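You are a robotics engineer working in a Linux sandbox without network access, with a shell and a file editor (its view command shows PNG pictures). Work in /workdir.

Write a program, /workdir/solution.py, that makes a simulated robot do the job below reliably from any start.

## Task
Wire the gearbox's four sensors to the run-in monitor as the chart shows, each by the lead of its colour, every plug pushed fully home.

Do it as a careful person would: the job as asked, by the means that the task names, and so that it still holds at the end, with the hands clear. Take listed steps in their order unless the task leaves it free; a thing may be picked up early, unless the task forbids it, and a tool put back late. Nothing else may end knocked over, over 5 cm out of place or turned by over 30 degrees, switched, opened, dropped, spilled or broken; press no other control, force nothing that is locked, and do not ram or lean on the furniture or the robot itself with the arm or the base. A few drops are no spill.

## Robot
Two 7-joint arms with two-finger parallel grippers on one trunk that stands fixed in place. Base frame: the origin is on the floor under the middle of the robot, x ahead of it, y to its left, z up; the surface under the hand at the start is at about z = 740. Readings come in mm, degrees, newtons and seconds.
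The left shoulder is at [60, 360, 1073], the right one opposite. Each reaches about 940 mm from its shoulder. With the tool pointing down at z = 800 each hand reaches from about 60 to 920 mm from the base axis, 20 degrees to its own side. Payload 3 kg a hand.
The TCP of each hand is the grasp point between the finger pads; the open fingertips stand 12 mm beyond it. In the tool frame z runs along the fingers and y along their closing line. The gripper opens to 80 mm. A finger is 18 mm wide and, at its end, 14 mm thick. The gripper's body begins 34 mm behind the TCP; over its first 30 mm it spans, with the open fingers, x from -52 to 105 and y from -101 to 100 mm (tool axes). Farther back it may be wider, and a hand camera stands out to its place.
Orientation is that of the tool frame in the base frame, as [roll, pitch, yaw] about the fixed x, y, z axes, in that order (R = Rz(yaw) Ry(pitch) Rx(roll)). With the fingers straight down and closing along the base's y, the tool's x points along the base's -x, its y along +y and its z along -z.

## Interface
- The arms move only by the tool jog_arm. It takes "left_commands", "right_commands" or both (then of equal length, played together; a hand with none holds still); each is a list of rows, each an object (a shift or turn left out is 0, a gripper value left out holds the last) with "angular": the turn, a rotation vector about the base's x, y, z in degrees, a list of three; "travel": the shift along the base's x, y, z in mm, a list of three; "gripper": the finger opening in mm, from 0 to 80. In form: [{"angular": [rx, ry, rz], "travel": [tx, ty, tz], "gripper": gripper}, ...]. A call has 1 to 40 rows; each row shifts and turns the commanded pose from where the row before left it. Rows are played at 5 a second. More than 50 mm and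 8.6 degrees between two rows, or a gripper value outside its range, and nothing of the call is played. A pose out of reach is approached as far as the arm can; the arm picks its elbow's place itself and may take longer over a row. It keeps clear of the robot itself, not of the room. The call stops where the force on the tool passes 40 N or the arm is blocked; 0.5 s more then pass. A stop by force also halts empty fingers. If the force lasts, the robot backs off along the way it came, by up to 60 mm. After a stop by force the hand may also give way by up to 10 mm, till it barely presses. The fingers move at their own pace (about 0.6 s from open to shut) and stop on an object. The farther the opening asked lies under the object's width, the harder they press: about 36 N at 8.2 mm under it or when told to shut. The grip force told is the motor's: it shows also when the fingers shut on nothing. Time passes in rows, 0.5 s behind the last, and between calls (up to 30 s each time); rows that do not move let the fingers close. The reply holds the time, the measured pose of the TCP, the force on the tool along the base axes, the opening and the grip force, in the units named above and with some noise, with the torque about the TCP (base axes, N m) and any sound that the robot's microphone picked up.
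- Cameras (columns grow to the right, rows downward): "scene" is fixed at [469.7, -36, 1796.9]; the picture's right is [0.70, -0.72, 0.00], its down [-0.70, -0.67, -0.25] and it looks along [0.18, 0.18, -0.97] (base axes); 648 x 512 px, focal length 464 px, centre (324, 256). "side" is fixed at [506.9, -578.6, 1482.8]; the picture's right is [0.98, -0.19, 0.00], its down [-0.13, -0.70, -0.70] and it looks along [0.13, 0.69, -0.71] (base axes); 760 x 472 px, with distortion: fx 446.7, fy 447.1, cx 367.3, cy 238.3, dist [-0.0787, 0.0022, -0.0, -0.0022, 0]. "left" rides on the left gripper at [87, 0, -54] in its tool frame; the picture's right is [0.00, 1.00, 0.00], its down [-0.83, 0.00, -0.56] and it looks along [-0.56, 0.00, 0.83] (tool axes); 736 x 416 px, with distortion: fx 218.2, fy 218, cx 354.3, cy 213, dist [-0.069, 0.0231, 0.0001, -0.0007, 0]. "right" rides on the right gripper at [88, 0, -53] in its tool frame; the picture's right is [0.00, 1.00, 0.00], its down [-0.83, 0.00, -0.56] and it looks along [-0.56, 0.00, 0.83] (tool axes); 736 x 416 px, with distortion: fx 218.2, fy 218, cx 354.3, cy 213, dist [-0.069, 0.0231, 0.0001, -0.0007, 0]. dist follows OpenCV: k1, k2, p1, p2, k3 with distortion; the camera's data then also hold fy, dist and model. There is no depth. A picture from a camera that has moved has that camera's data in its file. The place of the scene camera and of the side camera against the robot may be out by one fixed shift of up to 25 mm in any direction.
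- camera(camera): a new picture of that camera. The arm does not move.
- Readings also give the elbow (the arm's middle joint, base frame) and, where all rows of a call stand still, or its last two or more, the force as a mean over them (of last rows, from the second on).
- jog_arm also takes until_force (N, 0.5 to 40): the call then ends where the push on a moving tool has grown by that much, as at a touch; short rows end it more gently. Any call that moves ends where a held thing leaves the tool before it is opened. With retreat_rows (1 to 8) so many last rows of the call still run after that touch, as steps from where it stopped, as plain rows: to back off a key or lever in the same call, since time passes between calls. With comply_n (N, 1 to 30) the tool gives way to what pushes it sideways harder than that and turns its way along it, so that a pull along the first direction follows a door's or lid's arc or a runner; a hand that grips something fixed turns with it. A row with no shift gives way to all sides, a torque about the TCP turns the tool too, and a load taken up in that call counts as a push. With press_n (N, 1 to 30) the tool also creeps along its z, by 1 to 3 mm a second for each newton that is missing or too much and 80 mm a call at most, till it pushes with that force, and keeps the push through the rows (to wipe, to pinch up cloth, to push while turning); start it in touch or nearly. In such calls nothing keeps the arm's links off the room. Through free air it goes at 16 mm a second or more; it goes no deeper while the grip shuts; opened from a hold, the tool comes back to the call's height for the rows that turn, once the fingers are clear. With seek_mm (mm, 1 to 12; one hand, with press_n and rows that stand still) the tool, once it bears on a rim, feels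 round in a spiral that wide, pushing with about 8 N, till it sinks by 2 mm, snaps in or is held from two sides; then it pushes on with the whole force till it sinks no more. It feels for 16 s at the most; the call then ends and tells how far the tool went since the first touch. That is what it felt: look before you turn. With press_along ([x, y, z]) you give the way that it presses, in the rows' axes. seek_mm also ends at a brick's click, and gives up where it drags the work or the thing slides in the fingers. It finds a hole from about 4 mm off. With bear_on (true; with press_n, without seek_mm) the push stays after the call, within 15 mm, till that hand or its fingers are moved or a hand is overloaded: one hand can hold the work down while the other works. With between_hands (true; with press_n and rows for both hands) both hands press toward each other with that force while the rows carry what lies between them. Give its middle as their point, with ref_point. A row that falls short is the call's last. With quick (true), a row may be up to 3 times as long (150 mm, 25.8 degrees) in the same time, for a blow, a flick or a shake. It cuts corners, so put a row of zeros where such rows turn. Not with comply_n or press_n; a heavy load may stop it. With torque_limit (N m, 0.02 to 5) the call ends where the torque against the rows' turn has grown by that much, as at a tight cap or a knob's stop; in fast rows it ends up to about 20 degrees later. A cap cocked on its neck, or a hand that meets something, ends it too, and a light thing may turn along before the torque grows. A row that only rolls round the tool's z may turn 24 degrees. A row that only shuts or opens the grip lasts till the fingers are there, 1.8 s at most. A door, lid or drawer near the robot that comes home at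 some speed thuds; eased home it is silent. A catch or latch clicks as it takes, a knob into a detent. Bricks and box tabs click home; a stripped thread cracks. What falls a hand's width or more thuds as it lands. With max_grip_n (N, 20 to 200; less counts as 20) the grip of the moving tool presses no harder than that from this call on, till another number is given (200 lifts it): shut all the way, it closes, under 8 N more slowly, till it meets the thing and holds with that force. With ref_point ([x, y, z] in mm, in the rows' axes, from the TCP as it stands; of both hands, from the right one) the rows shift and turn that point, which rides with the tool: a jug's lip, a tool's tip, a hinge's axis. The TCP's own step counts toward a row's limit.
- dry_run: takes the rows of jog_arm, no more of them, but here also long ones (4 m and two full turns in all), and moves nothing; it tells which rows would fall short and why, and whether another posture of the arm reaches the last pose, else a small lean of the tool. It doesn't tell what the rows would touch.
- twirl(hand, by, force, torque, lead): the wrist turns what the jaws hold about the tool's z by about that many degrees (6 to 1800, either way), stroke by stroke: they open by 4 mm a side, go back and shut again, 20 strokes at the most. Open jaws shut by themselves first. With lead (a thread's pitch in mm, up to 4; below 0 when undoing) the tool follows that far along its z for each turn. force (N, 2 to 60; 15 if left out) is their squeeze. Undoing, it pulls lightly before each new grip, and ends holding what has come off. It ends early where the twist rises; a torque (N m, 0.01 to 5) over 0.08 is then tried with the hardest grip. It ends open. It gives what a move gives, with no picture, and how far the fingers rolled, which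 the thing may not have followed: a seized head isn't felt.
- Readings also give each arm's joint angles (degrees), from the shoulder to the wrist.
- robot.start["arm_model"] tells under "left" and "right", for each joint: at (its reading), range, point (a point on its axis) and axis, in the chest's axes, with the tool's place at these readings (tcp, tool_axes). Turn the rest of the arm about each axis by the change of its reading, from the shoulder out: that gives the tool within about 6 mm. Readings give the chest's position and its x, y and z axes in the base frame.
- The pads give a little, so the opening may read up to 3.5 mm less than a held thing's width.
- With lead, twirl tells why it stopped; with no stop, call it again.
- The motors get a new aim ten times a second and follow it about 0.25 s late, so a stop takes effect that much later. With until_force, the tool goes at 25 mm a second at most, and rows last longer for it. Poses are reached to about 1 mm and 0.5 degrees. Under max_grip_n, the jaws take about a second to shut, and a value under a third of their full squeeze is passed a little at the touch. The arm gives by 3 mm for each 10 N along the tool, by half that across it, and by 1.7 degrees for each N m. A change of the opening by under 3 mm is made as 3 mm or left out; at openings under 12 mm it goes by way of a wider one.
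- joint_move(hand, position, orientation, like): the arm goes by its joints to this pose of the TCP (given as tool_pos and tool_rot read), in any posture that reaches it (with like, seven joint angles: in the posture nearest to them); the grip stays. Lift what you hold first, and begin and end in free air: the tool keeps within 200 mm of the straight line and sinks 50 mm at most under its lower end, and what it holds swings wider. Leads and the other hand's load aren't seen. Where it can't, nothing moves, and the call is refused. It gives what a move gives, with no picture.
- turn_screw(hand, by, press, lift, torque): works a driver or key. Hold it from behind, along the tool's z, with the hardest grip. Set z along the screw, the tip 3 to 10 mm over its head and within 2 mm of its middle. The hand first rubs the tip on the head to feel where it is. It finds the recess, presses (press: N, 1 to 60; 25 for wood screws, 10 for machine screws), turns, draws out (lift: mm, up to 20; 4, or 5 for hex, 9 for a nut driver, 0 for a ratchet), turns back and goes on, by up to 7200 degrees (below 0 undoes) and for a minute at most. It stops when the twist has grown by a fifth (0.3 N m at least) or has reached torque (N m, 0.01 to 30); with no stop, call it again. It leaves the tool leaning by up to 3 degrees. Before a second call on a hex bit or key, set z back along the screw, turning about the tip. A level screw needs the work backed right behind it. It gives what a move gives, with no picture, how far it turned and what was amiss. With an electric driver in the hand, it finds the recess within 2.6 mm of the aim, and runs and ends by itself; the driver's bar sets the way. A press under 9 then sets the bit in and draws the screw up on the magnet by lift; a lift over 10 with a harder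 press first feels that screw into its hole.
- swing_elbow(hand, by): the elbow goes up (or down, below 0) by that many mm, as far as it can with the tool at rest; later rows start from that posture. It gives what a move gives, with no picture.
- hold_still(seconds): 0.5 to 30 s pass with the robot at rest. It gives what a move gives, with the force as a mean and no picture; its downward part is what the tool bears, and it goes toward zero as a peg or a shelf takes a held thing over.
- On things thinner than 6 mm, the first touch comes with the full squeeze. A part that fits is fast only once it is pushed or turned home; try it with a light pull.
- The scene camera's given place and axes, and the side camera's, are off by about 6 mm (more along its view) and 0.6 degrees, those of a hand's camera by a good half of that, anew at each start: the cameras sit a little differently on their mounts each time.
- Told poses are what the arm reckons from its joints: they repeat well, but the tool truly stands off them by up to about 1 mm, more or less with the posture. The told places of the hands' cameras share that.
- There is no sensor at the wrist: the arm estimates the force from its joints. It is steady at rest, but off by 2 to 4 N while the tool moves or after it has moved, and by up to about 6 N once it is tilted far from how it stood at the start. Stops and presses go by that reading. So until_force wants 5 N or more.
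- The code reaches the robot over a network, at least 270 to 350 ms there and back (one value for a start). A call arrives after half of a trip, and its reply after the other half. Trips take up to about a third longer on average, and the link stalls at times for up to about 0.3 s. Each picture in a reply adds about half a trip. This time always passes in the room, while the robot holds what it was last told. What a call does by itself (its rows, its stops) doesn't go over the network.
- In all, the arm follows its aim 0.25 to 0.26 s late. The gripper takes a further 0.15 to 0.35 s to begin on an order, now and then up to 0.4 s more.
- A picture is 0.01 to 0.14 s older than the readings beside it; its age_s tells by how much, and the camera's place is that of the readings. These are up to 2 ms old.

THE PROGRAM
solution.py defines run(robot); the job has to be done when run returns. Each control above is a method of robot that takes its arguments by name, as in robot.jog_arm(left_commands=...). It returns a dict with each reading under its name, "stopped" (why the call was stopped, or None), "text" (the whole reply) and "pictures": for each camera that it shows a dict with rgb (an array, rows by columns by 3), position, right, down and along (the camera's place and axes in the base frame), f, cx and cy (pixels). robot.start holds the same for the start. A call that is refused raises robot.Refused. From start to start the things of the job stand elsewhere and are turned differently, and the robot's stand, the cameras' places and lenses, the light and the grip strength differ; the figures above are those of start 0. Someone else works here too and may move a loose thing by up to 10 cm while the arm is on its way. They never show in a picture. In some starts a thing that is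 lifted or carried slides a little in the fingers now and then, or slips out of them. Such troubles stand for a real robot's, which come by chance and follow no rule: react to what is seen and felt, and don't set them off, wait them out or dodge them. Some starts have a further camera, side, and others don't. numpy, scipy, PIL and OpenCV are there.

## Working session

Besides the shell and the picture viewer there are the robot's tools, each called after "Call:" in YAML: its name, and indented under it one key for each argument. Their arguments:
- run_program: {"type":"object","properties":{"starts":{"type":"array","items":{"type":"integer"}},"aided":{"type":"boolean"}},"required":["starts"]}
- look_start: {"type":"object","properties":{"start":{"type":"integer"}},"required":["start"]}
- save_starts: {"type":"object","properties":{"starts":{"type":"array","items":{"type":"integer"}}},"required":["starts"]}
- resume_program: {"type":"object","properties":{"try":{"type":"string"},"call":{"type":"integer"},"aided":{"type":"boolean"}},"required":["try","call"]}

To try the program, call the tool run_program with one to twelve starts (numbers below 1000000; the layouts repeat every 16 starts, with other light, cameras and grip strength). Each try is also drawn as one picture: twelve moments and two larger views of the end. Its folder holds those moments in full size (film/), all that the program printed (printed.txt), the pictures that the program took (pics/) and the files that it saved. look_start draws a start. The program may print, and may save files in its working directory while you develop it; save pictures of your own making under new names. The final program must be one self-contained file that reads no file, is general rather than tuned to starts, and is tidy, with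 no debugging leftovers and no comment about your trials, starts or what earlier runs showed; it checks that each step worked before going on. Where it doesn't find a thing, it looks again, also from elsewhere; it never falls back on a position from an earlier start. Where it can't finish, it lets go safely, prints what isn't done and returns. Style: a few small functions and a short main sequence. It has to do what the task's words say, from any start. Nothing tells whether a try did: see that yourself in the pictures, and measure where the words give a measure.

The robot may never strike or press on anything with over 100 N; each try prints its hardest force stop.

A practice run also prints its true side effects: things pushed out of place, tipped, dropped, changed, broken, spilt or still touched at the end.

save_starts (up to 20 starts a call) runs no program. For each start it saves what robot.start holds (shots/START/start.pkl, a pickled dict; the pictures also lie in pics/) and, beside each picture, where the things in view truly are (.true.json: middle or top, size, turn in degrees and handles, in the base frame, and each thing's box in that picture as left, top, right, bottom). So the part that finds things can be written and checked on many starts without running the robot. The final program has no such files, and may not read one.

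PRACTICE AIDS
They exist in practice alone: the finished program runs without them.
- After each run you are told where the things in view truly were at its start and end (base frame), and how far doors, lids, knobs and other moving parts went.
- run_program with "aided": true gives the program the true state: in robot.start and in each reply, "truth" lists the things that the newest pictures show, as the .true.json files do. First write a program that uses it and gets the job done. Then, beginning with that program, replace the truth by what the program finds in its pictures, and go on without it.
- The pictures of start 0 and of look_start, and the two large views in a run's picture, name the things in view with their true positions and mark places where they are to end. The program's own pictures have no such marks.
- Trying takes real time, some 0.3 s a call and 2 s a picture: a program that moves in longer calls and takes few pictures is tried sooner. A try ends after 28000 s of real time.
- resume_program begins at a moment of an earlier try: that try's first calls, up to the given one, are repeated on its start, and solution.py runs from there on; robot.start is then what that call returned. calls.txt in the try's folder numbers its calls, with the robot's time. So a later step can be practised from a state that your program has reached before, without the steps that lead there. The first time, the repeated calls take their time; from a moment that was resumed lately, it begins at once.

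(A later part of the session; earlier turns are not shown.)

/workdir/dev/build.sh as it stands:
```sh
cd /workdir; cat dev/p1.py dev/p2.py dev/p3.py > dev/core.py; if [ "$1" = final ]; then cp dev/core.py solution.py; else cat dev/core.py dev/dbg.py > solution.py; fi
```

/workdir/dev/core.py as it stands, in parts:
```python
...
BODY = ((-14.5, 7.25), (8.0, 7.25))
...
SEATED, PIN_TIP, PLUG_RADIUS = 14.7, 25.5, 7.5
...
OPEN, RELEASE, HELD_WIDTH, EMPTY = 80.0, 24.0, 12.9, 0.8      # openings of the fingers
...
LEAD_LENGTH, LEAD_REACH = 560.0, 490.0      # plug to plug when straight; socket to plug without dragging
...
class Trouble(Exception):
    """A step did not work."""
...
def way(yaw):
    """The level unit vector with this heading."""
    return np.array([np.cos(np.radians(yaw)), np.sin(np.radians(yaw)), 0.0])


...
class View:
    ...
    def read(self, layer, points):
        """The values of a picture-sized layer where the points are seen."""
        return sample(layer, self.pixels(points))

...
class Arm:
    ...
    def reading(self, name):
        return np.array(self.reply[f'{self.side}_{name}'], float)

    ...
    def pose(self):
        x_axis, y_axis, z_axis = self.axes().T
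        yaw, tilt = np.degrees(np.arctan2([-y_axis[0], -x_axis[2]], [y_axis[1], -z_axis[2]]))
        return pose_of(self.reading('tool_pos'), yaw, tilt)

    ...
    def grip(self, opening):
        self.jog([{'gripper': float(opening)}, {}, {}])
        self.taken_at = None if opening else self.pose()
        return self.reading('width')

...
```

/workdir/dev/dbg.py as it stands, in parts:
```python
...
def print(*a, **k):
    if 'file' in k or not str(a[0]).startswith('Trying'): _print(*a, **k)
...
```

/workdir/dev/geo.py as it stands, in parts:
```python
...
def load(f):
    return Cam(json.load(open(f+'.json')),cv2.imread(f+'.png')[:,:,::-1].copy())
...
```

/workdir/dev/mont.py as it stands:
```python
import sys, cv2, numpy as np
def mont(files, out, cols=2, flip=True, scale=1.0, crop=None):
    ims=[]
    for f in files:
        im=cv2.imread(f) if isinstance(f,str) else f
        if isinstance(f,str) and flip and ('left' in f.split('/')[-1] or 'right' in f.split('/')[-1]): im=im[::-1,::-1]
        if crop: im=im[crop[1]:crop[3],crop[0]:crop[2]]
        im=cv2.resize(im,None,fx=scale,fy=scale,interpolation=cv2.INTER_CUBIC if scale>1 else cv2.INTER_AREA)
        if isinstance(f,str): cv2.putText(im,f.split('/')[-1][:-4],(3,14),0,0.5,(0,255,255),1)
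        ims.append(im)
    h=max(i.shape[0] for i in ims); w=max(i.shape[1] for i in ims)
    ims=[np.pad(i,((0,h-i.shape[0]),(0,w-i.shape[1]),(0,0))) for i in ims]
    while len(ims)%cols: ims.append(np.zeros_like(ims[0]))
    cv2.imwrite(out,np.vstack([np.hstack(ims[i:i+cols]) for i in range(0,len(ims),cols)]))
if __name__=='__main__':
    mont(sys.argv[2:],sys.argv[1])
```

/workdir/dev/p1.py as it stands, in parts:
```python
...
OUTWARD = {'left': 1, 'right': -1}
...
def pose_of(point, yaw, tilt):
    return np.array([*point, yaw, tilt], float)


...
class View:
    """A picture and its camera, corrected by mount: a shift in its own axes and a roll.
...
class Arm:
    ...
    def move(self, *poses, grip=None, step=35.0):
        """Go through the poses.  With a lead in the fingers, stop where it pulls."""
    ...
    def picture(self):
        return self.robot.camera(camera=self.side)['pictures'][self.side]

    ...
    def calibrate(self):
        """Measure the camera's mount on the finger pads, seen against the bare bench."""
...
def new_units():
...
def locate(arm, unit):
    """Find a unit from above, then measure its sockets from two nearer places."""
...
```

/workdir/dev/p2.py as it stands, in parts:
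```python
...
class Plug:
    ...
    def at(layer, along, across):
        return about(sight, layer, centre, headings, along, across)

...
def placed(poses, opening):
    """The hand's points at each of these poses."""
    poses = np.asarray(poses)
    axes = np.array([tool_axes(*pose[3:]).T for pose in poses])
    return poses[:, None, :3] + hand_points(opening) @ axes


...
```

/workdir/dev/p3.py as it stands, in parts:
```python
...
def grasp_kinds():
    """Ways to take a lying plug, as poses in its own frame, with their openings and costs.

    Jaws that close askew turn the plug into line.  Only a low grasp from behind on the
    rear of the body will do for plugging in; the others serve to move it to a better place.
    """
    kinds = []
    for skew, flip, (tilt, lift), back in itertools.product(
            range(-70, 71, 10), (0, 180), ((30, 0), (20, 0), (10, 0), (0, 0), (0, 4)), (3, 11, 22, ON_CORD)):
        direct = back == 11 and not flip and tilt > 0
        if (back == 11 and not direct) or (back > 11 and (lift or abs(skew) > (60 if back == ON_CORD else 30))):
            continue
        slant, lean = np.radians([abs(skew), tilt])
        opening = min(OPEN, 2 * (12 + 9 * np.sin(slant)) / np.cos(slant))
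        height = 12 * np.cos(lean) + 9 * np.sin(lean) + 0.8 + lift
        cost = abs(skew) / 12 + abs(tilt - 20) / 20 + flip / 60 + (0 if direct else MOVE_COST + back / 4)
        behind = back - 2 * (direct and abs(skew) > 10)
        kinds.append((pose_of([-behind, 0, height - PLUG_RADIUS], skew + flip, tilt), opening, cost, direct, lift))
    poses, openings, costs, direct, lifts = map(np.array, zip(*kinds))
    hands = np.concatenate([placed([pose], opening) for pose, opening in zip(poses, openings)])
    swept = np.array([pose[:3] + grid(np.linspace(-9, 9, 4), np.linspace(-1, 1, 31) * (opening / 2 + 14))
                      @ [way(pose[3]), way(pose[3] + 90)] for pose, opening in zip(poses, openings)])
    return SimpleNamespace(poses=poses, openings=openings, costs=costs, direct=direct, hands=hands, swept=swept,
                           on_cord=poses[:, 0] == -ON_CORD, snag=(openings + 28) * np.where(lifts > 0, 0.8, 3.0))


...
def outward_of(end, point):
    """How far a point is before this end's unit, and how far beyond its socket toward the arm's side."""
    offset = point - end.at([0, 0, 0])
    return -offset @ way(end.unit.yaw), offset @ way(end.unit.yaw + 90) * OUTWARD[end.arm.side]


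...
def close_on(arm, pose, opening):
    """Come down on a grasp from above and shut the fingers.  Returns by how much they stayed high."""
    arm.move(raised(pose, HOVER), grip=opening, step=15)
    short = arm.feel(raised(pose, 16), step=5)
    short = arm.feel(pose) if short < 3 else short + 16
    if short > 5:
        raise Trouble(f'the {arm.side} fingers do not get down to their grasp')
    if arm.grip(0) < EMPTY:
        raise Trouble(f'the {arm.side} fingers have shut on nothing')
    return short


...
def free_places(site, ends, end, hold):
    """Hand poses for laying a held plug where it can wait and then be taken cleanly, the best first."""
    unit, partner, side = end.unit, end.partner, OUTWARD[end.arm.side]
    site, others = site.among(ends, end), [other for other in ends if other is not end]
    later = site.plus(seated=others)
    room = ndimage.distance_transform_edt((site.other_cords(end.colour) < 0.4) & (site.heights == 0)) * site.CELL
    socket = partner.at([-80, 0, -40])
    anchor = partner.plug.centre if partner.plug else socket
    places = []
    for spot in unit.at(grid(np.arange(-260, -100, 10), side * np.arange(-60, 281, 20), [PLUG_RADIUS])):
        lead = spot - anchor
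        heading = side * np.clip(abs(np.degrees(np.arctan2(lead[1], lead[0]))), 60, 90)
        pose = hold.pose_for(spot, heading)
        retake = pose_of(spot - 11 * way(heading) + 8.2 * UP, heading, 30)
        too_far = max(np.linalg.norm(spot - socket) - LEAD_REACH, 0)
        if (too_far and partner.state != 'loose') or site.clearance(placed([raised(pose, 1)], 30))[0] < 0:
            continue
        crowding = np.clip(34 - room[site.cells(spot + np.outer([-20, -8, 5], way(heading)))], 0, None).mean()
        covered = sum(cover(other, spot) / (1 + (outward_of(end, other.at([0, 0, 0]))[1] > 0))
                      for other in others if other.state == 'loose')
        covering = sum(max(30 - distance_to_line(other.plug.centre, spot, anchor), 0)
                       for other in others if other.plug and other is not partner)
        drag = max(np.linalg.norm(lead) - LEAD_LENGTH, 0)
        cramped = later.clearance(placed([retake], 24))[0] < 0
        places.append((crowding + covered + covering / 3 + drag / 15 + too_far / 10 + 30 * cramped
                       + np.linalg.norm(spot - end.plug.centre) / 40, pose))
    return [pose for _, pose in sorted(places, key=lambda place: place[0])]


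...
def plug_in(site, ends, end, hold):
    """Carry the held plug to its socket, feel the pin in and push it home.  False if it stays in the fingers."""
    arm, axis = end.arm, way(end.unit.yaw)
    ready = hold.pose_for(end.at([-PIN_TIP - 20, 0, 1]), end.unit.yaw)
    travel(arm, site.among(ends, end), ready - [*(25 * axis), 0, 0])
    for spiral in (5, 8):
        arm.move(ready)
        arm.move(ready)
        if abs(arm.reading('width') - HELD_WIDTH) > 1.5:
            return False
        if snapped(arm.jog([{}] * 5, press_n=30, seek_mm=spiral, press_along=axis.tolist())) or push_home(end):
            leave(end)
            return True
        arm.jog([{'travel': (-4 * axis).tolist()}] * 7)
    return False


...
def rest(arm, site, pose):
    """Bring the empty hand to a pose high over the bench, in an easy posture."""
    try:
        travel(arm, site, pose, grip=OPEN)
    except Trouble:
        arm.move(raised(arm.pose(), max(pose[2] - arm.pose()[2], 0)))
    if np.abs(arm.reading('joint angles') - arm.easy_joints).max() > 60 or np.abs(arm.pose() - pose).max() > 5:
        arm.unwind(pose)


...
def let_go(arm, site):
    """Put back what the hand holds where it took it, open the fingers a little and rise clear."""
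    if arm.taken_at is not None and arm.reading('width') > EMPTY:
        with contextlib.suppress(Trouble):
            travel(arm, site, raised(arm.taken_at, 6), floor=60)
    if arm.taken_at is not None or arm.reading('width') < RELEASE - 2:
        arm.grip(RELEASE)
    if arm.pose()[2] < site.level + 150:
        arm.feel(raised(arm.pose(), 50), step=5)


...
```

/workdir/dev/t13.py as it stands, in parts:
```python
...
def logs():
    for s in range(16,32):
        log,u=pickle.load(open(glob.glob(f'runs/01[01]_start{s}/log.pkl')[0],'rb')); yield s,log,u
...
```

```bash
cd /workdir && cat > dev/det.sh <<'E'
#!/bin/sh
# compact view of a detail log: drops uneventful lines
for r in "$@"; do echo "== $r"; grep -v "ready pic\|seek.*heard: snap\|grasp (.*, [0-5]\.[0-9])$\|hold .* True" /workdir/runs/$r/detail.txt | cut -c1-215; done
E
chmod +x dev/det.sh; dev/det.sh 020_start49 020_start55
```

```text
== 020_start49
t=48.8 pic12 rg[-97,108]113 rm[-15,148]-88 bg[-45,181]89 bm[-111,77]-98 yg[-159,41]88 ym[-208,219]-96 gg[-176,135]85 gm[-215,126]-94
  -> plug bm
t=112.9 pic16 rg[-98,108]110 rm[-14,148]-85 bg[-51,167]86 yg[-158,41]87 ym[-208,219]-96 gg[-176,135]86 gm[-215,126]-94
  -> move bg
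   grasp ([-3.0, 0.0, 9.3, 10.0, 0.0], 14.6)
   hold [ 3.   0.  -8.7] False 12.9
   laid [-141,216] [756.9  90.3   0.1]
t=162.8 pic19 rg[-109,103]80 rm[-15,148]-85 bg[-141,221]103 yg[-159,41]86 ym[-208,219]-94 gg[-176,135]86 gm[-216,126]-94
  -> plug rm
   grasp ([-3.0, 0.0, 8.192304845413265, 150.0, 30.0], 18.8)
   TROUBLE the red plug for socket 3 of the monitor is not lying as it was seen
   inspect pic22 bm:-0.9
   unwind right [51, -5, -38, 130, 0, 65, 14] [-14, -4, 26, 131, 5, 65, 10] None
t=207.8 pic24 rg[-110,101]81 rm[-14,148]-76 bg[-141,220]104 yg[-159,41]85 ym[-208,219]-95 gg[-177,135]86 gm[-216,125]-96
  -> plug rm
   grasp ([-3.0, 0.0, 8.192304845413265, 130.0, 30.0], 26.4)
   hold [-3.   0.  -7.8] False 13.1
   laid [-160,136] [756.   90.2  30.1]
t=263.6 pic27 rg[-108,56]123 rm[-159,147]-111 bg[-137,210]118 yg[-159,41]85 ym[-208,219]-94 gg[-177,135]86 gm[-216,125]-95
  -> plug rm
   unwind right [-119, 6, 132, 131, -1, 65, 15] [-23, -5, 36, 131, 6, 65, 9] None
t=327.1 pic31 rg[-108,55]123 bg[-137,210]117 yg[-159,40]85 ym[-208,219]-94 gg[-177,134]86 gm[-216,125]-95
  -> plug gg
   unwind left [-1, -5, -8, 132, -3, 65, -7] [-56, -8, 46, 132, 4, 65, -12] None
t=393.7 pic35 rg[-108,56]122 bg[-137,210]117 yg[-159,41]85 ym[-208,219]-95 gm[-216,130]-76
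  -> plug ym
   unwind right [-102, 9, 116, 130, -5, 65, 18] [-17, -4, 30, 131, 5, 65, 10] None
t=462.1 pic39 rg[-108,56]121 bg[-137,210]118 yg[-156,68]75 gm[-216,130]-75
  -> plug yg
t=520.9 pic43 rg[-108,56]123 bg[-137,210]118 gm[-216,130]-74
  -> plug gm
   unwind right [-118, 6, 131, 131, -2, 65, 15] [-23, -5, 36, 130, 6, 65, 9] None
t=589.1 pic47 rg[-108,56]123 bg[-137,210]118
  -> plug rg
   grasp ([-3.0, 0.0, 9.3, 0.0, 0.0], 16.5)
   hold [ 3.  0. -9.] False 12.9
   laid [-161,96] [757.7  90.    0.2]
   unwind left [15, -5, -24, 132, -4, 66, -6] [-56, -8, 46, 132, 4, 65, -12] None
t=638.7 pic50 rg[-162,100]92 bg[-132,212]117
  -> plug rg
t=695.3 pic54 bg[-132,213]117
  -> plug bg
   inspect pic58 rg:-2.0 rm:-0.8 bg:-1.9 bm:-0.9 yg:-1.5 ym:-1.6 gg:-1.0 gm:-0.8
== 020_start55
t=56.9 pic14 rg[-34,18]94 rm[10,241]-86 bg[-61,26]81 bm[-122,226]-95 yg[-154,181]103 ym[-29,67]-74 gg[-290,163]102 gm[-175,87]-78
  -> move ym
   grasp ([-9.0, 0.0, 8.192304845413265, 70.0, 30.0], 18.6)
   TROUBLE the right fingers have shut on nothing
   inspect pic17 
t=107.0 pic19 rg[-34,17]94 rm[10,241]-85 bg[-61,25]79 bm[-122,227]-94 yg[-151,165]107 ym[-19,63]-37 gg[-290,162]101 gm[-176,86]-77
  -> move ym
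   grasp ([-22.0, 0.0, 8.192304845413265, 20.0, 30.0], 25.9)
     jog r 131.5 12 [745.1  -6.9 767.5  -9.8  30.5] [1.  0.2 1. ] 0.0 ['stopped in row 1: the held thing left the tool']
   TROUBLE the right arm stopped in row 1 (right hand): the held thing left the tool; the commanded pose is now the measu
   inspect pic22 
t=159.9 pic24 rg[-34,18]96 rm[10,241]-87 bg[-60,27]74 bm[-121,226]-95 yg[-151,166]106 ym[-20,66]-44 gg[-290,162]101 gm[-174,88]-78
  -> move ym
   grasp ([-40.0, 0.0, 8.192304845413265, 20.0, 30.0], 36.2)
   hold [40.   0.  -8.2] False 1.9
   laid [-230,40] [757.4 -90.2  29.9]
   unwind right [46, 50, -34, 57, 29, 91, 18] [21, 46, 13, 57, -3, 88, 31] None
t=218.6 pic27 rg[-34,19]97 rm[10,241]-86 bg[-69,14]64 bm[-121,226]-95 yg[-147,155]102 ym[-233,83]-95 gg[-290,162]102 gm[-174,88]-78
  -> plug bm
t=287.0 pic31 rg[-34,19]96 rm[10,240]-87 bg[-67,38]-4 yg[-147,156]105 ym[-235,90]-91 gg[-290,162]101 gm[-175,87]-79
  -> move rg
   grasp ([-3.0, 0.0, 8.192304845413265, 250.0, 30.0], 22.1)
   hold [-3.   0.  -9.3] False 13.0
   laid [-169,97] [757.6 -90.5  29.9]
t=340.6 pic34 rg[-170,89]97 rm[-2,134]-72 bg[-67,38]-4 yg[-147,156]105 ym[-235,90]-92 gg[-290,162]101 gm[-175,87]-78
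  -> drag rm
   grasp ([-40.0, 0.0, 7.65449273936192, 30.0, 20.0], 24.5)
   cord right [664.7 181.  755.4 -21.8  20. ] 330 35
   dragged [array([494.1, 170.9, 769.2, -10.8,  20.1])]
t=388.1 pic36 rg[-201,37]71 rm[-54,27]-55 bg[-67,38]-4 yg[-147,156]105 ym[-235,90]-91 gg[-290,162]101 gm[-175,88]-78
  -> plug rm
     jog r 408.7 None [724.8  21.2 757.5  -5.1  29.7] [0.  0.7 2.8] 2.2 ['stopped in row 2: the held thing left the tool']
   hold [ 9.   0.  -9.7] False 2.2
   laid [-112,71] [759.6 -78.3  30. ]
t=437.6 pic39 rg[-202,39]66 rm[-104,104]-83 bg[-68,39]-1 yg[-147,156]104 ym[-235,90]-91 gg[-290,163]101 gm[-174,88]-78
  -> plug rm
t=499.2 pic43 rg[-202,40]65 bg[-68,38]-1 yg[-147,156]104 ym[-235,91]-91 gg[-290,163]102 gm[-175,88]-78
  -> plug rg
t=560.6 pic47 bg[-67,39]-2 yg[-146,155]104 ym[-235,90]-91 gg[-289,163]101 gm[-175,87]-78
  -> plug bg
t=612.8 pic51 yg[-147,155]103 ym[-235,90]-91 gg[-290,163]101 gm[-175,87]-79
  -> plug gg
t=681.1 pic55 yg[-147,155]104 ym[-235,90]-92 gm[-174,90]-82
  -> plug gm
t=741.9 pic59 yg[-147,155]103 ym[-234,91]-102
  -> plug yg
t=802.9 pic63 ym[-247,106]-121
  -> plug ym
     jog r 862.1 seek [755.5 -37.3 802.1  -0.   29.6] [-11.6  -1.7   2.4] 12.7 ['went [3.8, 0.1, 6.5]']
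     jog r 866.9 36 [771.  -36.7 800.4   0.1  28.9] [-3.9 -0.1  2.7] 13.0 ['stopped in row 2: force passed its limit at 40 N (the readings are from after the stop)']
     jog r 881.7 seek [771.  -37.2 798.6  -0.1  29. ] [-2.  -0.1  3.1] 13.0 ['went [5.0, 0.2, 3.7]', 'stopped in row 5: sank']
   NOT IN
   laid [-249,89] [757.8 -89.8  30.2]
   unwind right [54, 55, -50, 56, 42, 95, 14] [21, 46, 13, 58, -3, 88, 31] None
t=921.8 pic68 ym[-246,94]-65
  -> plug ym
   inspect pic72 rg:-1.0 rm:-1.3 bg:-1.0 bm:-1.3 yg:-0.2 ym:-1.2 gg:-1.1 gm:-0.9
```

```bash
cd /workdir && dev/det.sh 020_start54 020_start57 020_start61 020_start62 | grep -v "^t=\|-> plug\|unwind"; grep -h "ready pic" -A1 runs/020_start55/detail.txt | tail -12 | cut -c1-170;  grep -h "ready pic" -A3 runs/020_start57/detail.txt | grep -B4 -A9 "NOT IN" | cut -c1-170
```

```text
== 020_start54
  -> drag gm
   grasp ([-40.0, 0.0, 7.65449273936192, 20.0, 20.0], 23.7)
   cord left [711.2 174.7 755.3 -34.5  20. ] 309 36
   dragged [array([494.6, 178.2, 769.1, -17.1,  20.4])]
  -> move rg
   grasp ([-9.0, 0.0, 7.65449273936192, -60.0, 20.0], 17.1)
   laid [-112,110] [755.7  90.   20.1]
   grasp ([-11.0, 0.0, 8.192304845413265, 0.0, 30.0], 12.5)
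   hold [ 11.    0.  -10.7] False 12.8
   laid [-160,129] [760.  -87.1  30. ]
   grasp ([-9.0, 0.0, 8.192304845413265, 70.0, 30.0], 6.4)
     jog l 546.6 seek [755.6 219.  796.6   0.9  19.5] [-3.2  3.2  0.2] 13.0 ['went [3.2, -0.5, 2.2]']
     jog l 549.9 36 [761.7 219.4 794.    0.4  18.6] [-3.  -0.5  2. ] 13.0 ['heard: snap', 'stopped in row 13: force passed its limit at 43 N (the readings are from after the stop)']
     jog l 669.8 seek [759.9 280.2 795.7  -0.8  17.6] [-0.2 -1.5  0.3] 13.2 ['went [3.0, 0.5, 1.3]', 'stopped in row 5: sank']
     jog l 672.1 36 [760.7 280.3 795.6  -0.8  17.6] [-2.5 -0.4 -0.9] 13.1 ['stopped in row 8: force rose']
     jog l 674.0 36 [762.6 280.3 794.9  -0.8  17.2] [ 1.4  0.2 -1.6] 13.1 ['stopped in row 5: force rose']
     jog l 700.1 seek [762.2 279.3 793.4   1.   20. ] [-8.8  8.4  2.1] 13.1 ['went [2.6, -0.2, -0.3]']
     jog l 702.8 36 [766.  279.3 793.2   1.   19.6] [-3.7 -0.2  0.7] 13.1 ['heard: snap', 'stopped in row 9: force passed its limit at 42 N (the readings are from after the stop)']
   inspect pic53 rg:-1.2 rm:-1.5 bg:-1.0 bm:-1.8 yg:-0.6 ym:-0.7 gg:-0.6 gm:-1.3
== 020_start57
  -> drag rm
   grasp ([-40.0, 0.0, 7.65449273936192, 60.0, 20.0], 27.0)
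   cord left [647.  134.5 754.8 -11.6  20. ] 389 37
   dragged [array([395.1, 171.1, 768.5,  -5.9,  20. ])]
  -> move rm
   grasp ([-3.0, 0.0, 7.65449273936192, 40.0, 20.0], 16.2)
   hold [ 3.   0.  -7.7] False 12.8
   laid [-109,57] [756.1 -90.   19.9]
  -> move bg
   grasp ([-3.0, 0.0, 7.65449273936192, 0.0, 20.0], 12.8)
   hold [ 3.   0.  -8.1] False 12.8
     jog l 179.2 12 [572.3 319.4 779.2  85.9  30.1] [-0.6 -1.2 -2.9] 0.0 ['stopped in row 2: the held thing left the tool']
   TROUBLE the left arm stopped in row 2 (left hand): the held thing left the tool; the commanded pose is now the measure
   inspect pic20 
  -> move bg
   grasp ([-9.0, 0.0, 7.65449273936192, 20.0, 20.0], 19.7)
   laid [-220,31] [756.5  89.6  19.7]
     jog r 572.2 seek [657.9 -87.3 795.6   0.3  29.7] [-11.7  -1.7   1.1] 13.0 ['went [2.4, -0.2, 1.2]']
     jog r 575.3 36 [663.9 -86.8 794.2   0.2  29.4] [-4.6 -2.1 -0.1] 13.0 ['heard: snap', 'stopped in row 12: force passed its limit at 42 N (the readings are from after the stop)']
     jog r 653.3 seek [ 655.6 -140.3  798.8    1.5   29.7] [-7.3 12.3 -0.5] 12.8 ['went [3.3, -1.0, 4.2]']
     jog r 656.8 36 [ 662.4 -139.8  795.3    1.4   28.7] [-4.2 -1.7  1.5] 13.0 ['heard: snap', 'stopped in row 13: force passed its limit at 40 N (the readings are from after the stop)']
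   grasp ([-9.0, 0.0, 7.65449273936192, -60.0, 20.0], 8.3)
     jog l 723.5 seek [668.  221.1 793.6  -1.4  17.7] [-1.7  0.  -1.7] 12.8 ['went [1.1, 0.5, 1.2]', 'stopped in row 5: sank']
     jog l 744.6 seek [672.  221.  793.4  -0.8  17.8] [-0.6 -1.2 -1.9] 12.8 ['went [1.0, 0.3, 0.9]', 'stopped in row 5: sank']
   NOT IN
     jog l 762.3 10 [505.  321.6 771.4  89.9  19.8] [-1.5 -1.  -0.9] 13.0 ['stopped in row 5: force rose']
   laid [-180,71] [771.5  90.   20. ]
   grasp ([-9.0, 0.0, 7.65449273936192, -70.0, 20.0], 18.3)
     jog l 798.2 None [510.  304.7 754.4  12.3  19.9] [0.  0.1 0.6] 12.5 ['stopped in row 2: the held thing left the tool']
     jog l 892.8 seek [654.6 279.8 795.7   0.2  19.8] [-3.9  4.6 -1.9] 12.8 ['went [3.8, -0.6, 3.1]']
     jog l 896.5 36 [662.1 280.7 792.9  -0.   18.7] [-3.8  0.3  1.7] 12.8 ['heard: snap', 'stopped in row 14: force passed its limit at 41 N (the readings are from after the stop)']
   inspect pic62 rg:-0.6 rm:-0.1 bg:-0.9 bm:-0.8 yg:-0.7 ym:-0.2 gg:-0.6 gm:-0.1
== 020_start61
  -> drag bm
   grasp ([-40.0, 0.0, 7.65449273936192, 0.0, 20.0], 22.0)
   cord left [686.6 336.9 755.3 -98.1  20. ] 528 35
   dragged [array([394.7, 338.1, 769.3, -49.1,  19.8])]
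  -> move yg
   grasp ([-9.0, 0.0, 7.65449273936192, -70.0, 20.0], 17.9)
     jog l 131.2 None [650.7 154.6 754.7  -5.7  19.6] [0.4 1.5 2.5] 13.0 ['stopped in row 1: force passed its limit at 40 N (the readings are from after the stop)']
   laid [-180,-29] [755.9  90.   19.8]
   grasp ([-9.0, 0.0, 8.192304845413265, 70.0, 30.0], 7.0)
     jog l 310.8 12 [601.4 195.6 830.1  31.5  20.1] [0.5 1.6 0.5] 0.0 ['stopped in row 2: the held thing left the tool']
   TROUBLE the left arm stopped in row 2 (left hand): the held thing left the tool; the commanded pose is now the measure
   inspect pic28 bm:-1.2 ym:-1.2
   grasp ([-11.0, 0.0, 7.65449273936192, 0.0, 20.0], 6.0)
   inspect pic54 rg:-0.9 rm:-0.8 bg:-0.7 bm:-1.1 yg:-0.5 ym:-1.4 gg:-0.3 gm:-0.5
== 020_start62
  -> move rg
   grasp ([-9.0, 0.0, 7.65449273936192, -70.0, 20.0], 17.8)
   hold [ 9.   0.  -8.6] False 36.8
     jog l 76.0 12 [696.9 268.5 799.9  34.9  20.1] [ 1.2 -0.4 -0.3] 26.8 ['stopped in row 4: the held thing left the tool']
   TROUBLE the left arm stopped in row 4 (left hand): the held thing left the tool; the commanded pose is now the measure
   inspect pic15 
  -> move bg
   grasp ([-11.0, 0.0, 7.65449273936192, 0.0, 20.0], 12.0)
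   laid [-260,29] [755.3  89.9  20.2]
     jog l 217.7 seek [754.6 169.1 796.5   0.5  19.9] [-1.9  3.2  0.6] 12.8 ['went [3.6, -0.7, 2.4]']
     jog l 220.9 36 [759.7 169.5 794.4   0.1  19. ] [-4.1  1.9  1.4] 12.8 ['heard: snap', 'stopped in row 12: force passed its limit at 41 N (the readings are from after the stop)']
   grasp ([-9.0, 0.0, 8.192304845413265, -70.0, 30.0], 18.3)
   inspect pic52 rg:-1.2 rm:-0.4 bg:-1.2 bm:-0.7 yg:-0.9 ym:-1.0 gg:-1.0 gm:-0.5
--
   ready pic62 (array([11.7, -0.5, -7.9]), [740.0, 319.0, 784.0], 90) [-5, 41, 6, 111, -25, 9, 23]
     jog l 787.8 seek [758.6 320.1 792.2  -0.2  18.3] [-3.3  1.9  2.9] 12.7 ['went [7.0, 0.2, 0.5]', 'heard: snap', 'stopped in row 5: sank']
--
   ready pic66 (array([11. , -0.2, -9.9]), [739.0, -37.0, 786.0], 90) [67, 64, -43, 93, 58, 18, -3]
     jog r 862.1 seek [755.5 -37.3 802.1  -0.   29.6] [-11.6  -1.7   2.4] 12.7 ['went [3.8, 0.1, 6.5]']
--
   ready pic67 (array([ -5.6,  -0.8, -11.4]), [723.0, -38.0, 784.0], 85) [65, 62, -41, 93, 54, 16, 0]
     jog r 881.7 seek [771.  -37.2 798.6  -0.1  29. ] [-2.  -0.1  3.1] 13.0 ['went [5.0, 0.2, 3.7]', 'stopped in row 5: sank']
--
   ready pic71 (array([10.6, -0.8, -9.4]), [739.0, -38.0, 786.0], 90) [44, 51, -20, 98, -7, 7, 42]
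     jog r 968.0 seek [759.4 -36.3 796.6  -1.   27.1] [-1.7  0.6  0.4] 12.7 ['went [8.0, 0.3, 1.1]', 'heard: snap', 'stopped in row 5: sank']
   ready pic52 (array([ -3.7,  -0.8, -12.5]), [626.0, 220.0, 780.0], 105) [-30, 42, 40, 121, -85, 24, 77]
     jog l 723.5 seek [668.  221.1 793.6  -1.4  17.7] [-1.7  0.  -1.7] 12.8 ['went [1.1, 0.5, 1.2]', 'stopped in row 5: sank']
   ready pic53 (array([ -7.7,  -0.5, -12.4]), [622.0, 220.0, 781.0], 106) [-28, 41, 37, 121, -83, 23, 76]
     jog l 744.6 seek [672.  221.  793.4  -0.8  17.8] [-0.6 -1.2 -1.9] 12.8 ['went [1.0, 0.3, 0.9]', 'stopped in row 5: sank']
   NOT IN
     jog l 762.3 10 [505.  321.6 771.4  89.9  19.8] [-1.5 -1.  -0.9] 13.0 ['stopped in row 5: force rose']
--
   ready pic57 (array([20.7, -0.9, -7.2]), [651.0, 220.0, 785.0], 91) [-25, 39, 34, 121, -81, 21, 76]
     jog l 820.4 seek [650.3 220.6 793.2   0.8  17.5] [-1.4  0.5 -0.5] 12.5 ['went [8.6, -0.2, 0.4]', 'heard: snap', 'stopped in row 5: sank']
t=835.4 pic58 bg[-230,51]117
  -> plug bg
--
   ready pic61 (array([12. , -0.2, -6.5]), [640.0, 280.0, 786.0], 90) [-141, -36, 158, 126, 68, 5, -43]
     jog l 892.8 seek [654.6 279.8 795.7   0.2  19.8] [-3.9  4.6 -1.9] 12.8 ['went [3.8, -0.6, 3.1]']
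```

```bash
cd /workdir && python3 - <<'E'
p=open('dev/p3.py').read()
p=p.replace("""    hands = np.concatenate([placed([pose], opening) for pose, opening in zip(poses, openings)])
""","""    hands = np.concatenate([placed([pose], opening) for pose, opening in zip(poses, openings)])
    ahead = np.where(poses[:, 0] > BODY[0][0], PIN_TIP - 3 - poses[:, 0], 0) * np.where(poses[:, 3] > 90, -1, 1)
    pins = np.array([pose[:3] * [1, 1, 0] + length * way(pose[3]) for pose, length in zip(poses, ahead)])
    hands = np.concatenate([hands, pins[:, None]], 1)
""")
p=p.replace("""        drag = max(np.linalg.norm(lead) - LEAD_LENGTH, 0)
""","""        drag = max(np.linalg.norm(lead) - LEAD_LENGTH, 0) / np.interp(outward_of(partner, anchor)[0], [40, 90], [2, 15])
""")
p=p.replace("covering / 3 + drag / 15","covering / 3 + drag")
p=p.replace("for spiral in (5, 8):","for spiral in (3, 6):")
p=p.replace("end.at([-PIN_TIP - 20, 0, 1])","end.at([-PIN_TIP - 20, 0, 0.5])")
p=p.replace("""    if arm.grip(0) < EMPTY:
        raise Trouble(f'the {arm.side} fingers have shut on nothing')
""","""    if not EMPTY < arm.grip(0) < 20:
        arm.grip(opening)
        raise Trouble(f'the {arm.side} fingers have no proper hold')
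""")
p=p.replace("""    if arm.taken_at is not None or arm.reading('width') < RELEASE - 2:
        arm.grip(RELEASE)
""","""    if arm.taken_at is not None or arm.reading('width') < RELEASE - 2:
        arm.grip(max(RELEASE, arm.reading('width') + 6))
""")
p=p.replace("arm.easy_joints).max() > 60","arm.easy_joints).max() > 90")
open('dev/p3.py','w').write(p)
E
sh dev/build.sh
cat > dev/t20.py <<'E'
import sys; sys.path.insert(0,'dev')
from t13 import logs
from mont import mont
ims=[]
for s,log,u in logs():
    if s==16: print([(l['tag'],l['side'],l['tcp'].round().tolist()) for l in log][:16])
    if s in (16,22):
        ims+=[l['pic']['rgb'][::-1,::-1,::-1].copy() for l in log if l['tag']=='chart']
        L=[l for l in log if l['tag'].startswith('loc') or l['tag'].startswith('sock') or l['tag'].startswith('unit')]
        ims+=[l['pic']['rgb'][::-1,::-1,::-1].copy() for l in L][:6] if s==16 else []
mont(ims,'v/a.png',cols=2)
E
python3 dev/t20.py
```

```text
[('cal', 'right', [380.0, -330.0, 1020.0]), ('cal', 'right', [381.0, -260.0, 1020.0]), ('cal', 'right', [380.0, -190.0, 1020.0]), ('cal', 'left', [380.0, 330.0, 1021.0]), ('cal', 'left', [380.0, 259.0, 1019.0]), ('cal', 'left', [380.0, 190.0, 1020.0]), ('loc', 'left', [430.0, 200.0, 1060.0]), ('loc', 'left', [589.0, 291.0, 854.0]), ('loc', 'left', [639.0, 298.0, 830.0]), ('loc', 'right', [430.0, -200.0, 1060.0]), ('loc', 'right', [583.0, -17.0, 854.0]), ('loc', 'right', [639.0, -11.0, 830.0]), ('survey', 'left', [559.0, 399.0, 1011.0]), ('survey', 'right', [559.0, -111.0, 1010.0]), ('hover yellow plug', 'left', [533.0, 292.0, 816.0]), ('hover green plug', 'left', [495.0, 397.0, 816.0])]
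```

View /workdir/v/a.png

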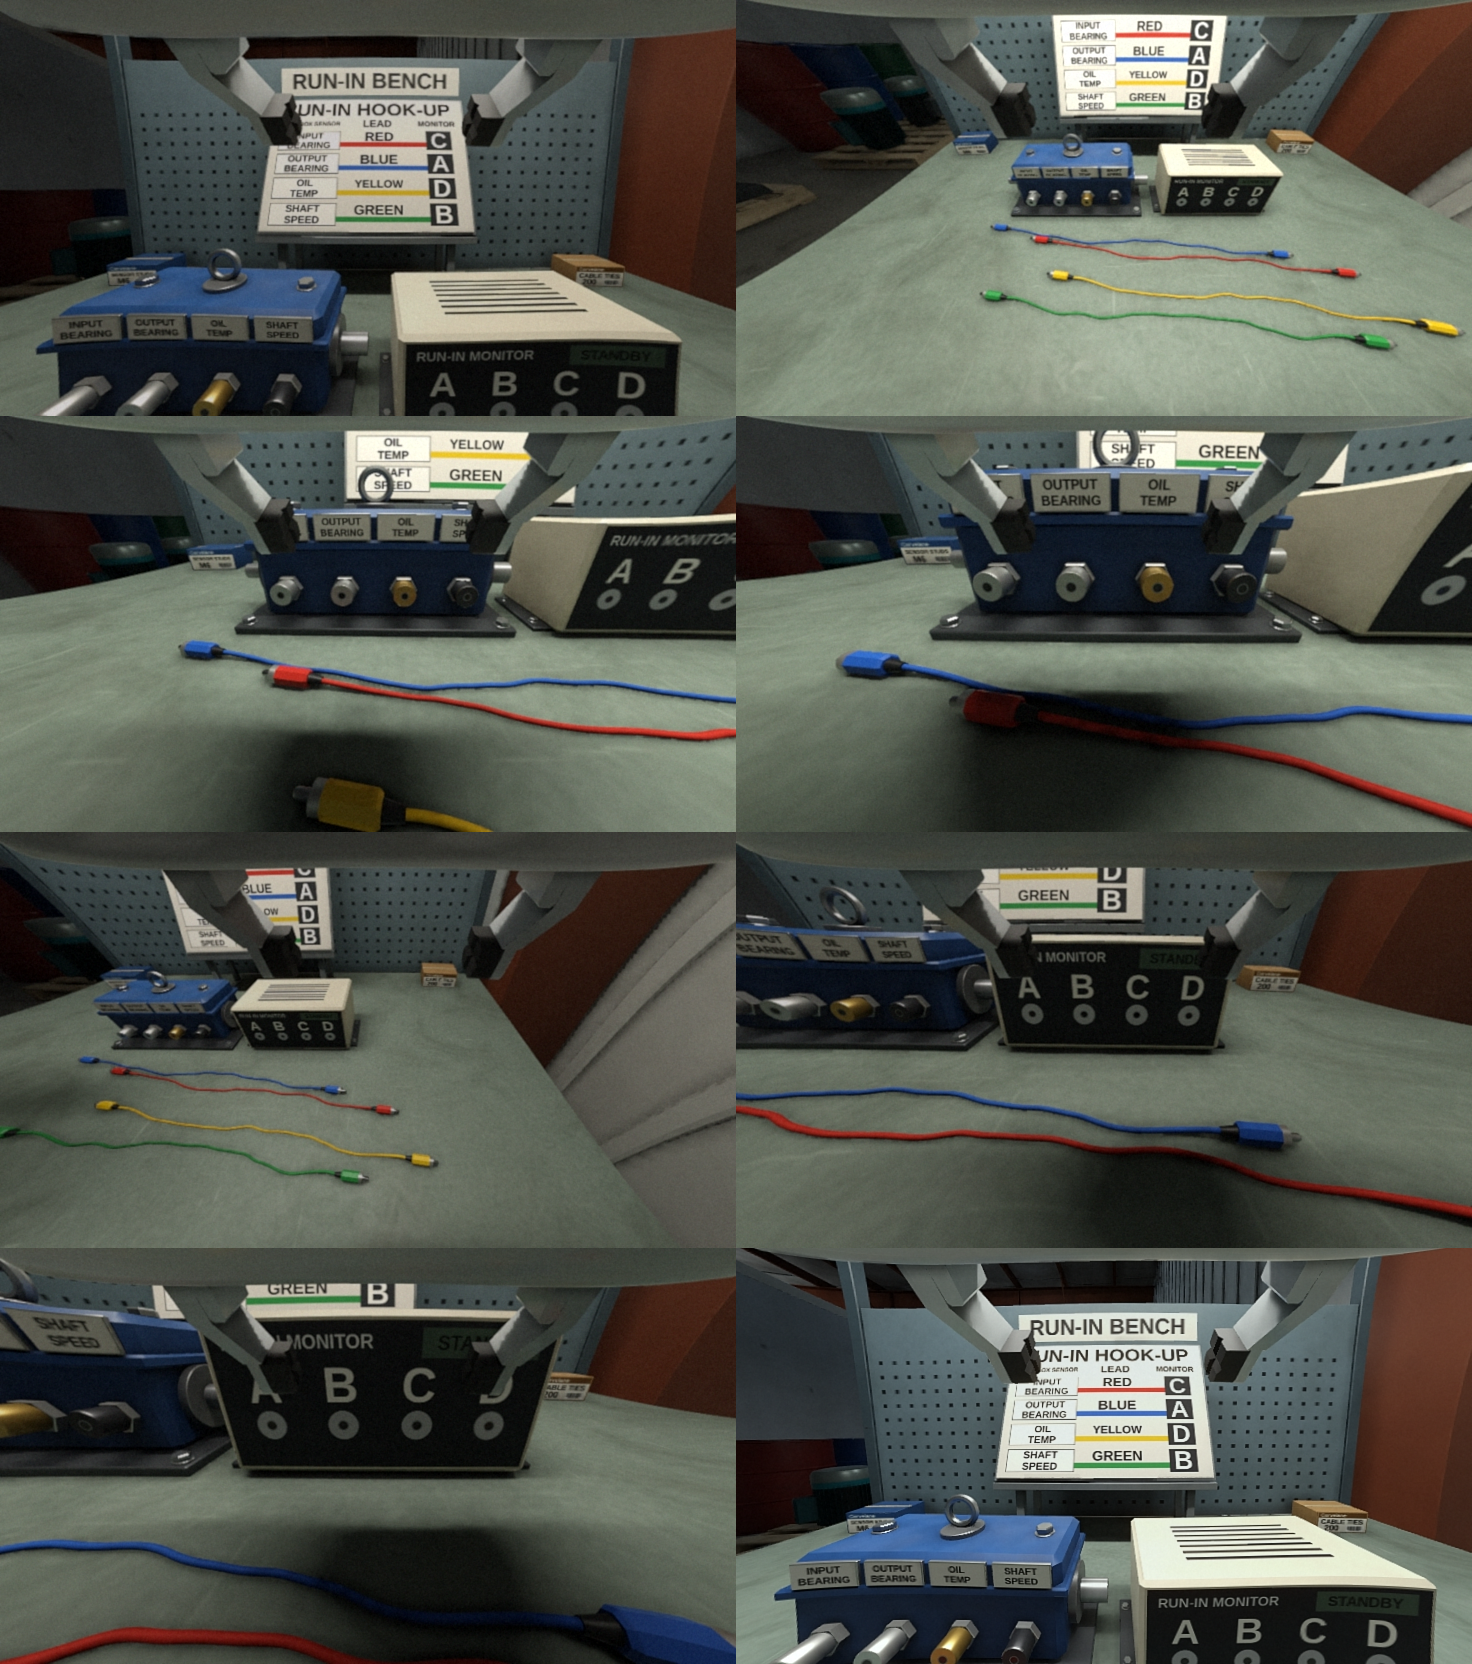

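```bash
cd /workdir && python3 -c "
import pickle,glob
d=pickle.load(open(glob.glob('shots/0/start.pkl')[0],'rb')); print(d['arm_model']['left'])" | cut -c1-1200; cat dev/p1.py > solution.py && cat >> solution.py <<'E'

import pickle
def run(robot):
    arms = [Arm(robot, side) for side in OUTWARD]
    posts = list(zip(arms, new_units())); out = {}
    for arm in reversed(arms):
        arm.calibrate()
    for arm, unit in reversed(posts):
        locate(arm, unit)
        arm.move(pose_of(unit.at([-80, 0, 150]), unit.yaw, 36))
        out[unit.name] = (arm.picture(), arm.mount, unit.origin, unit.yaw)
        arm.move(pose_of(unit.at([-126, 250 * OUTWARD[arm.side], 270]), unit.yaw, -12))
        out[arm.side] = View(arm.picture()).bench
    arm, unit = posts[0]
    for k, (u, v, h, t) in enumerate([(-40, -155, 270, 62), (-60, -100, 300, 56)]):
        try:
            arm.move(pose_of(unit.at([u, v, h]), unit.yaw, t))
        except Trouble as e:
            print(k, e, arm.pose())
        out['chart%d' % k] = (arm.picture(), arm.mount)
        print(arm.reading('joint angles').round())
    pickle.dump(out, open('chart.pkl', 'wb'))
E
```

```text
{'at': [1.09, -22.69, 0.35, 133.57, 0.12, 69.12, 1.39], 'range': [[-164.0, 164.0], [-99.0, 99.0], [-164.0, 164.0], [6.0, 174.0], [-164.0, 164.0], [-33.0, 179.0], [-209.0, 119.0]], 'point': [[60.0, 360.0, 0.0], [60.0, 360.0, 0.0], [-61.9, 362.3, 291.5], [14.2, 360.4, 323.4], [402.3, 350.9, 263.6], [402.3, 350.9, 263.6], [490.3, 348.9, 156.6]], 'axis': [[0.0, 0.0, -1.0], [0.019, 0.9998, 0.0], [0.3857, -0.0073, -0.9226], [0.0246, 0.9997, 0.0024], [-0.9341, 0.0222, 0.3564], [0.0239, 0.9997, 0.0005], [-0.0001, -0.0005, 1.0]], 'slides': [False, False, False, False, False, False, False], 'tcp': [490.3, 348.9, 56.6], 'tool_axes': [[-1.0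, -0.0004, -0.0001], [-0.0004, 1.0, 0.0005], [0.0001, 0.0005, -1.0]]}
```

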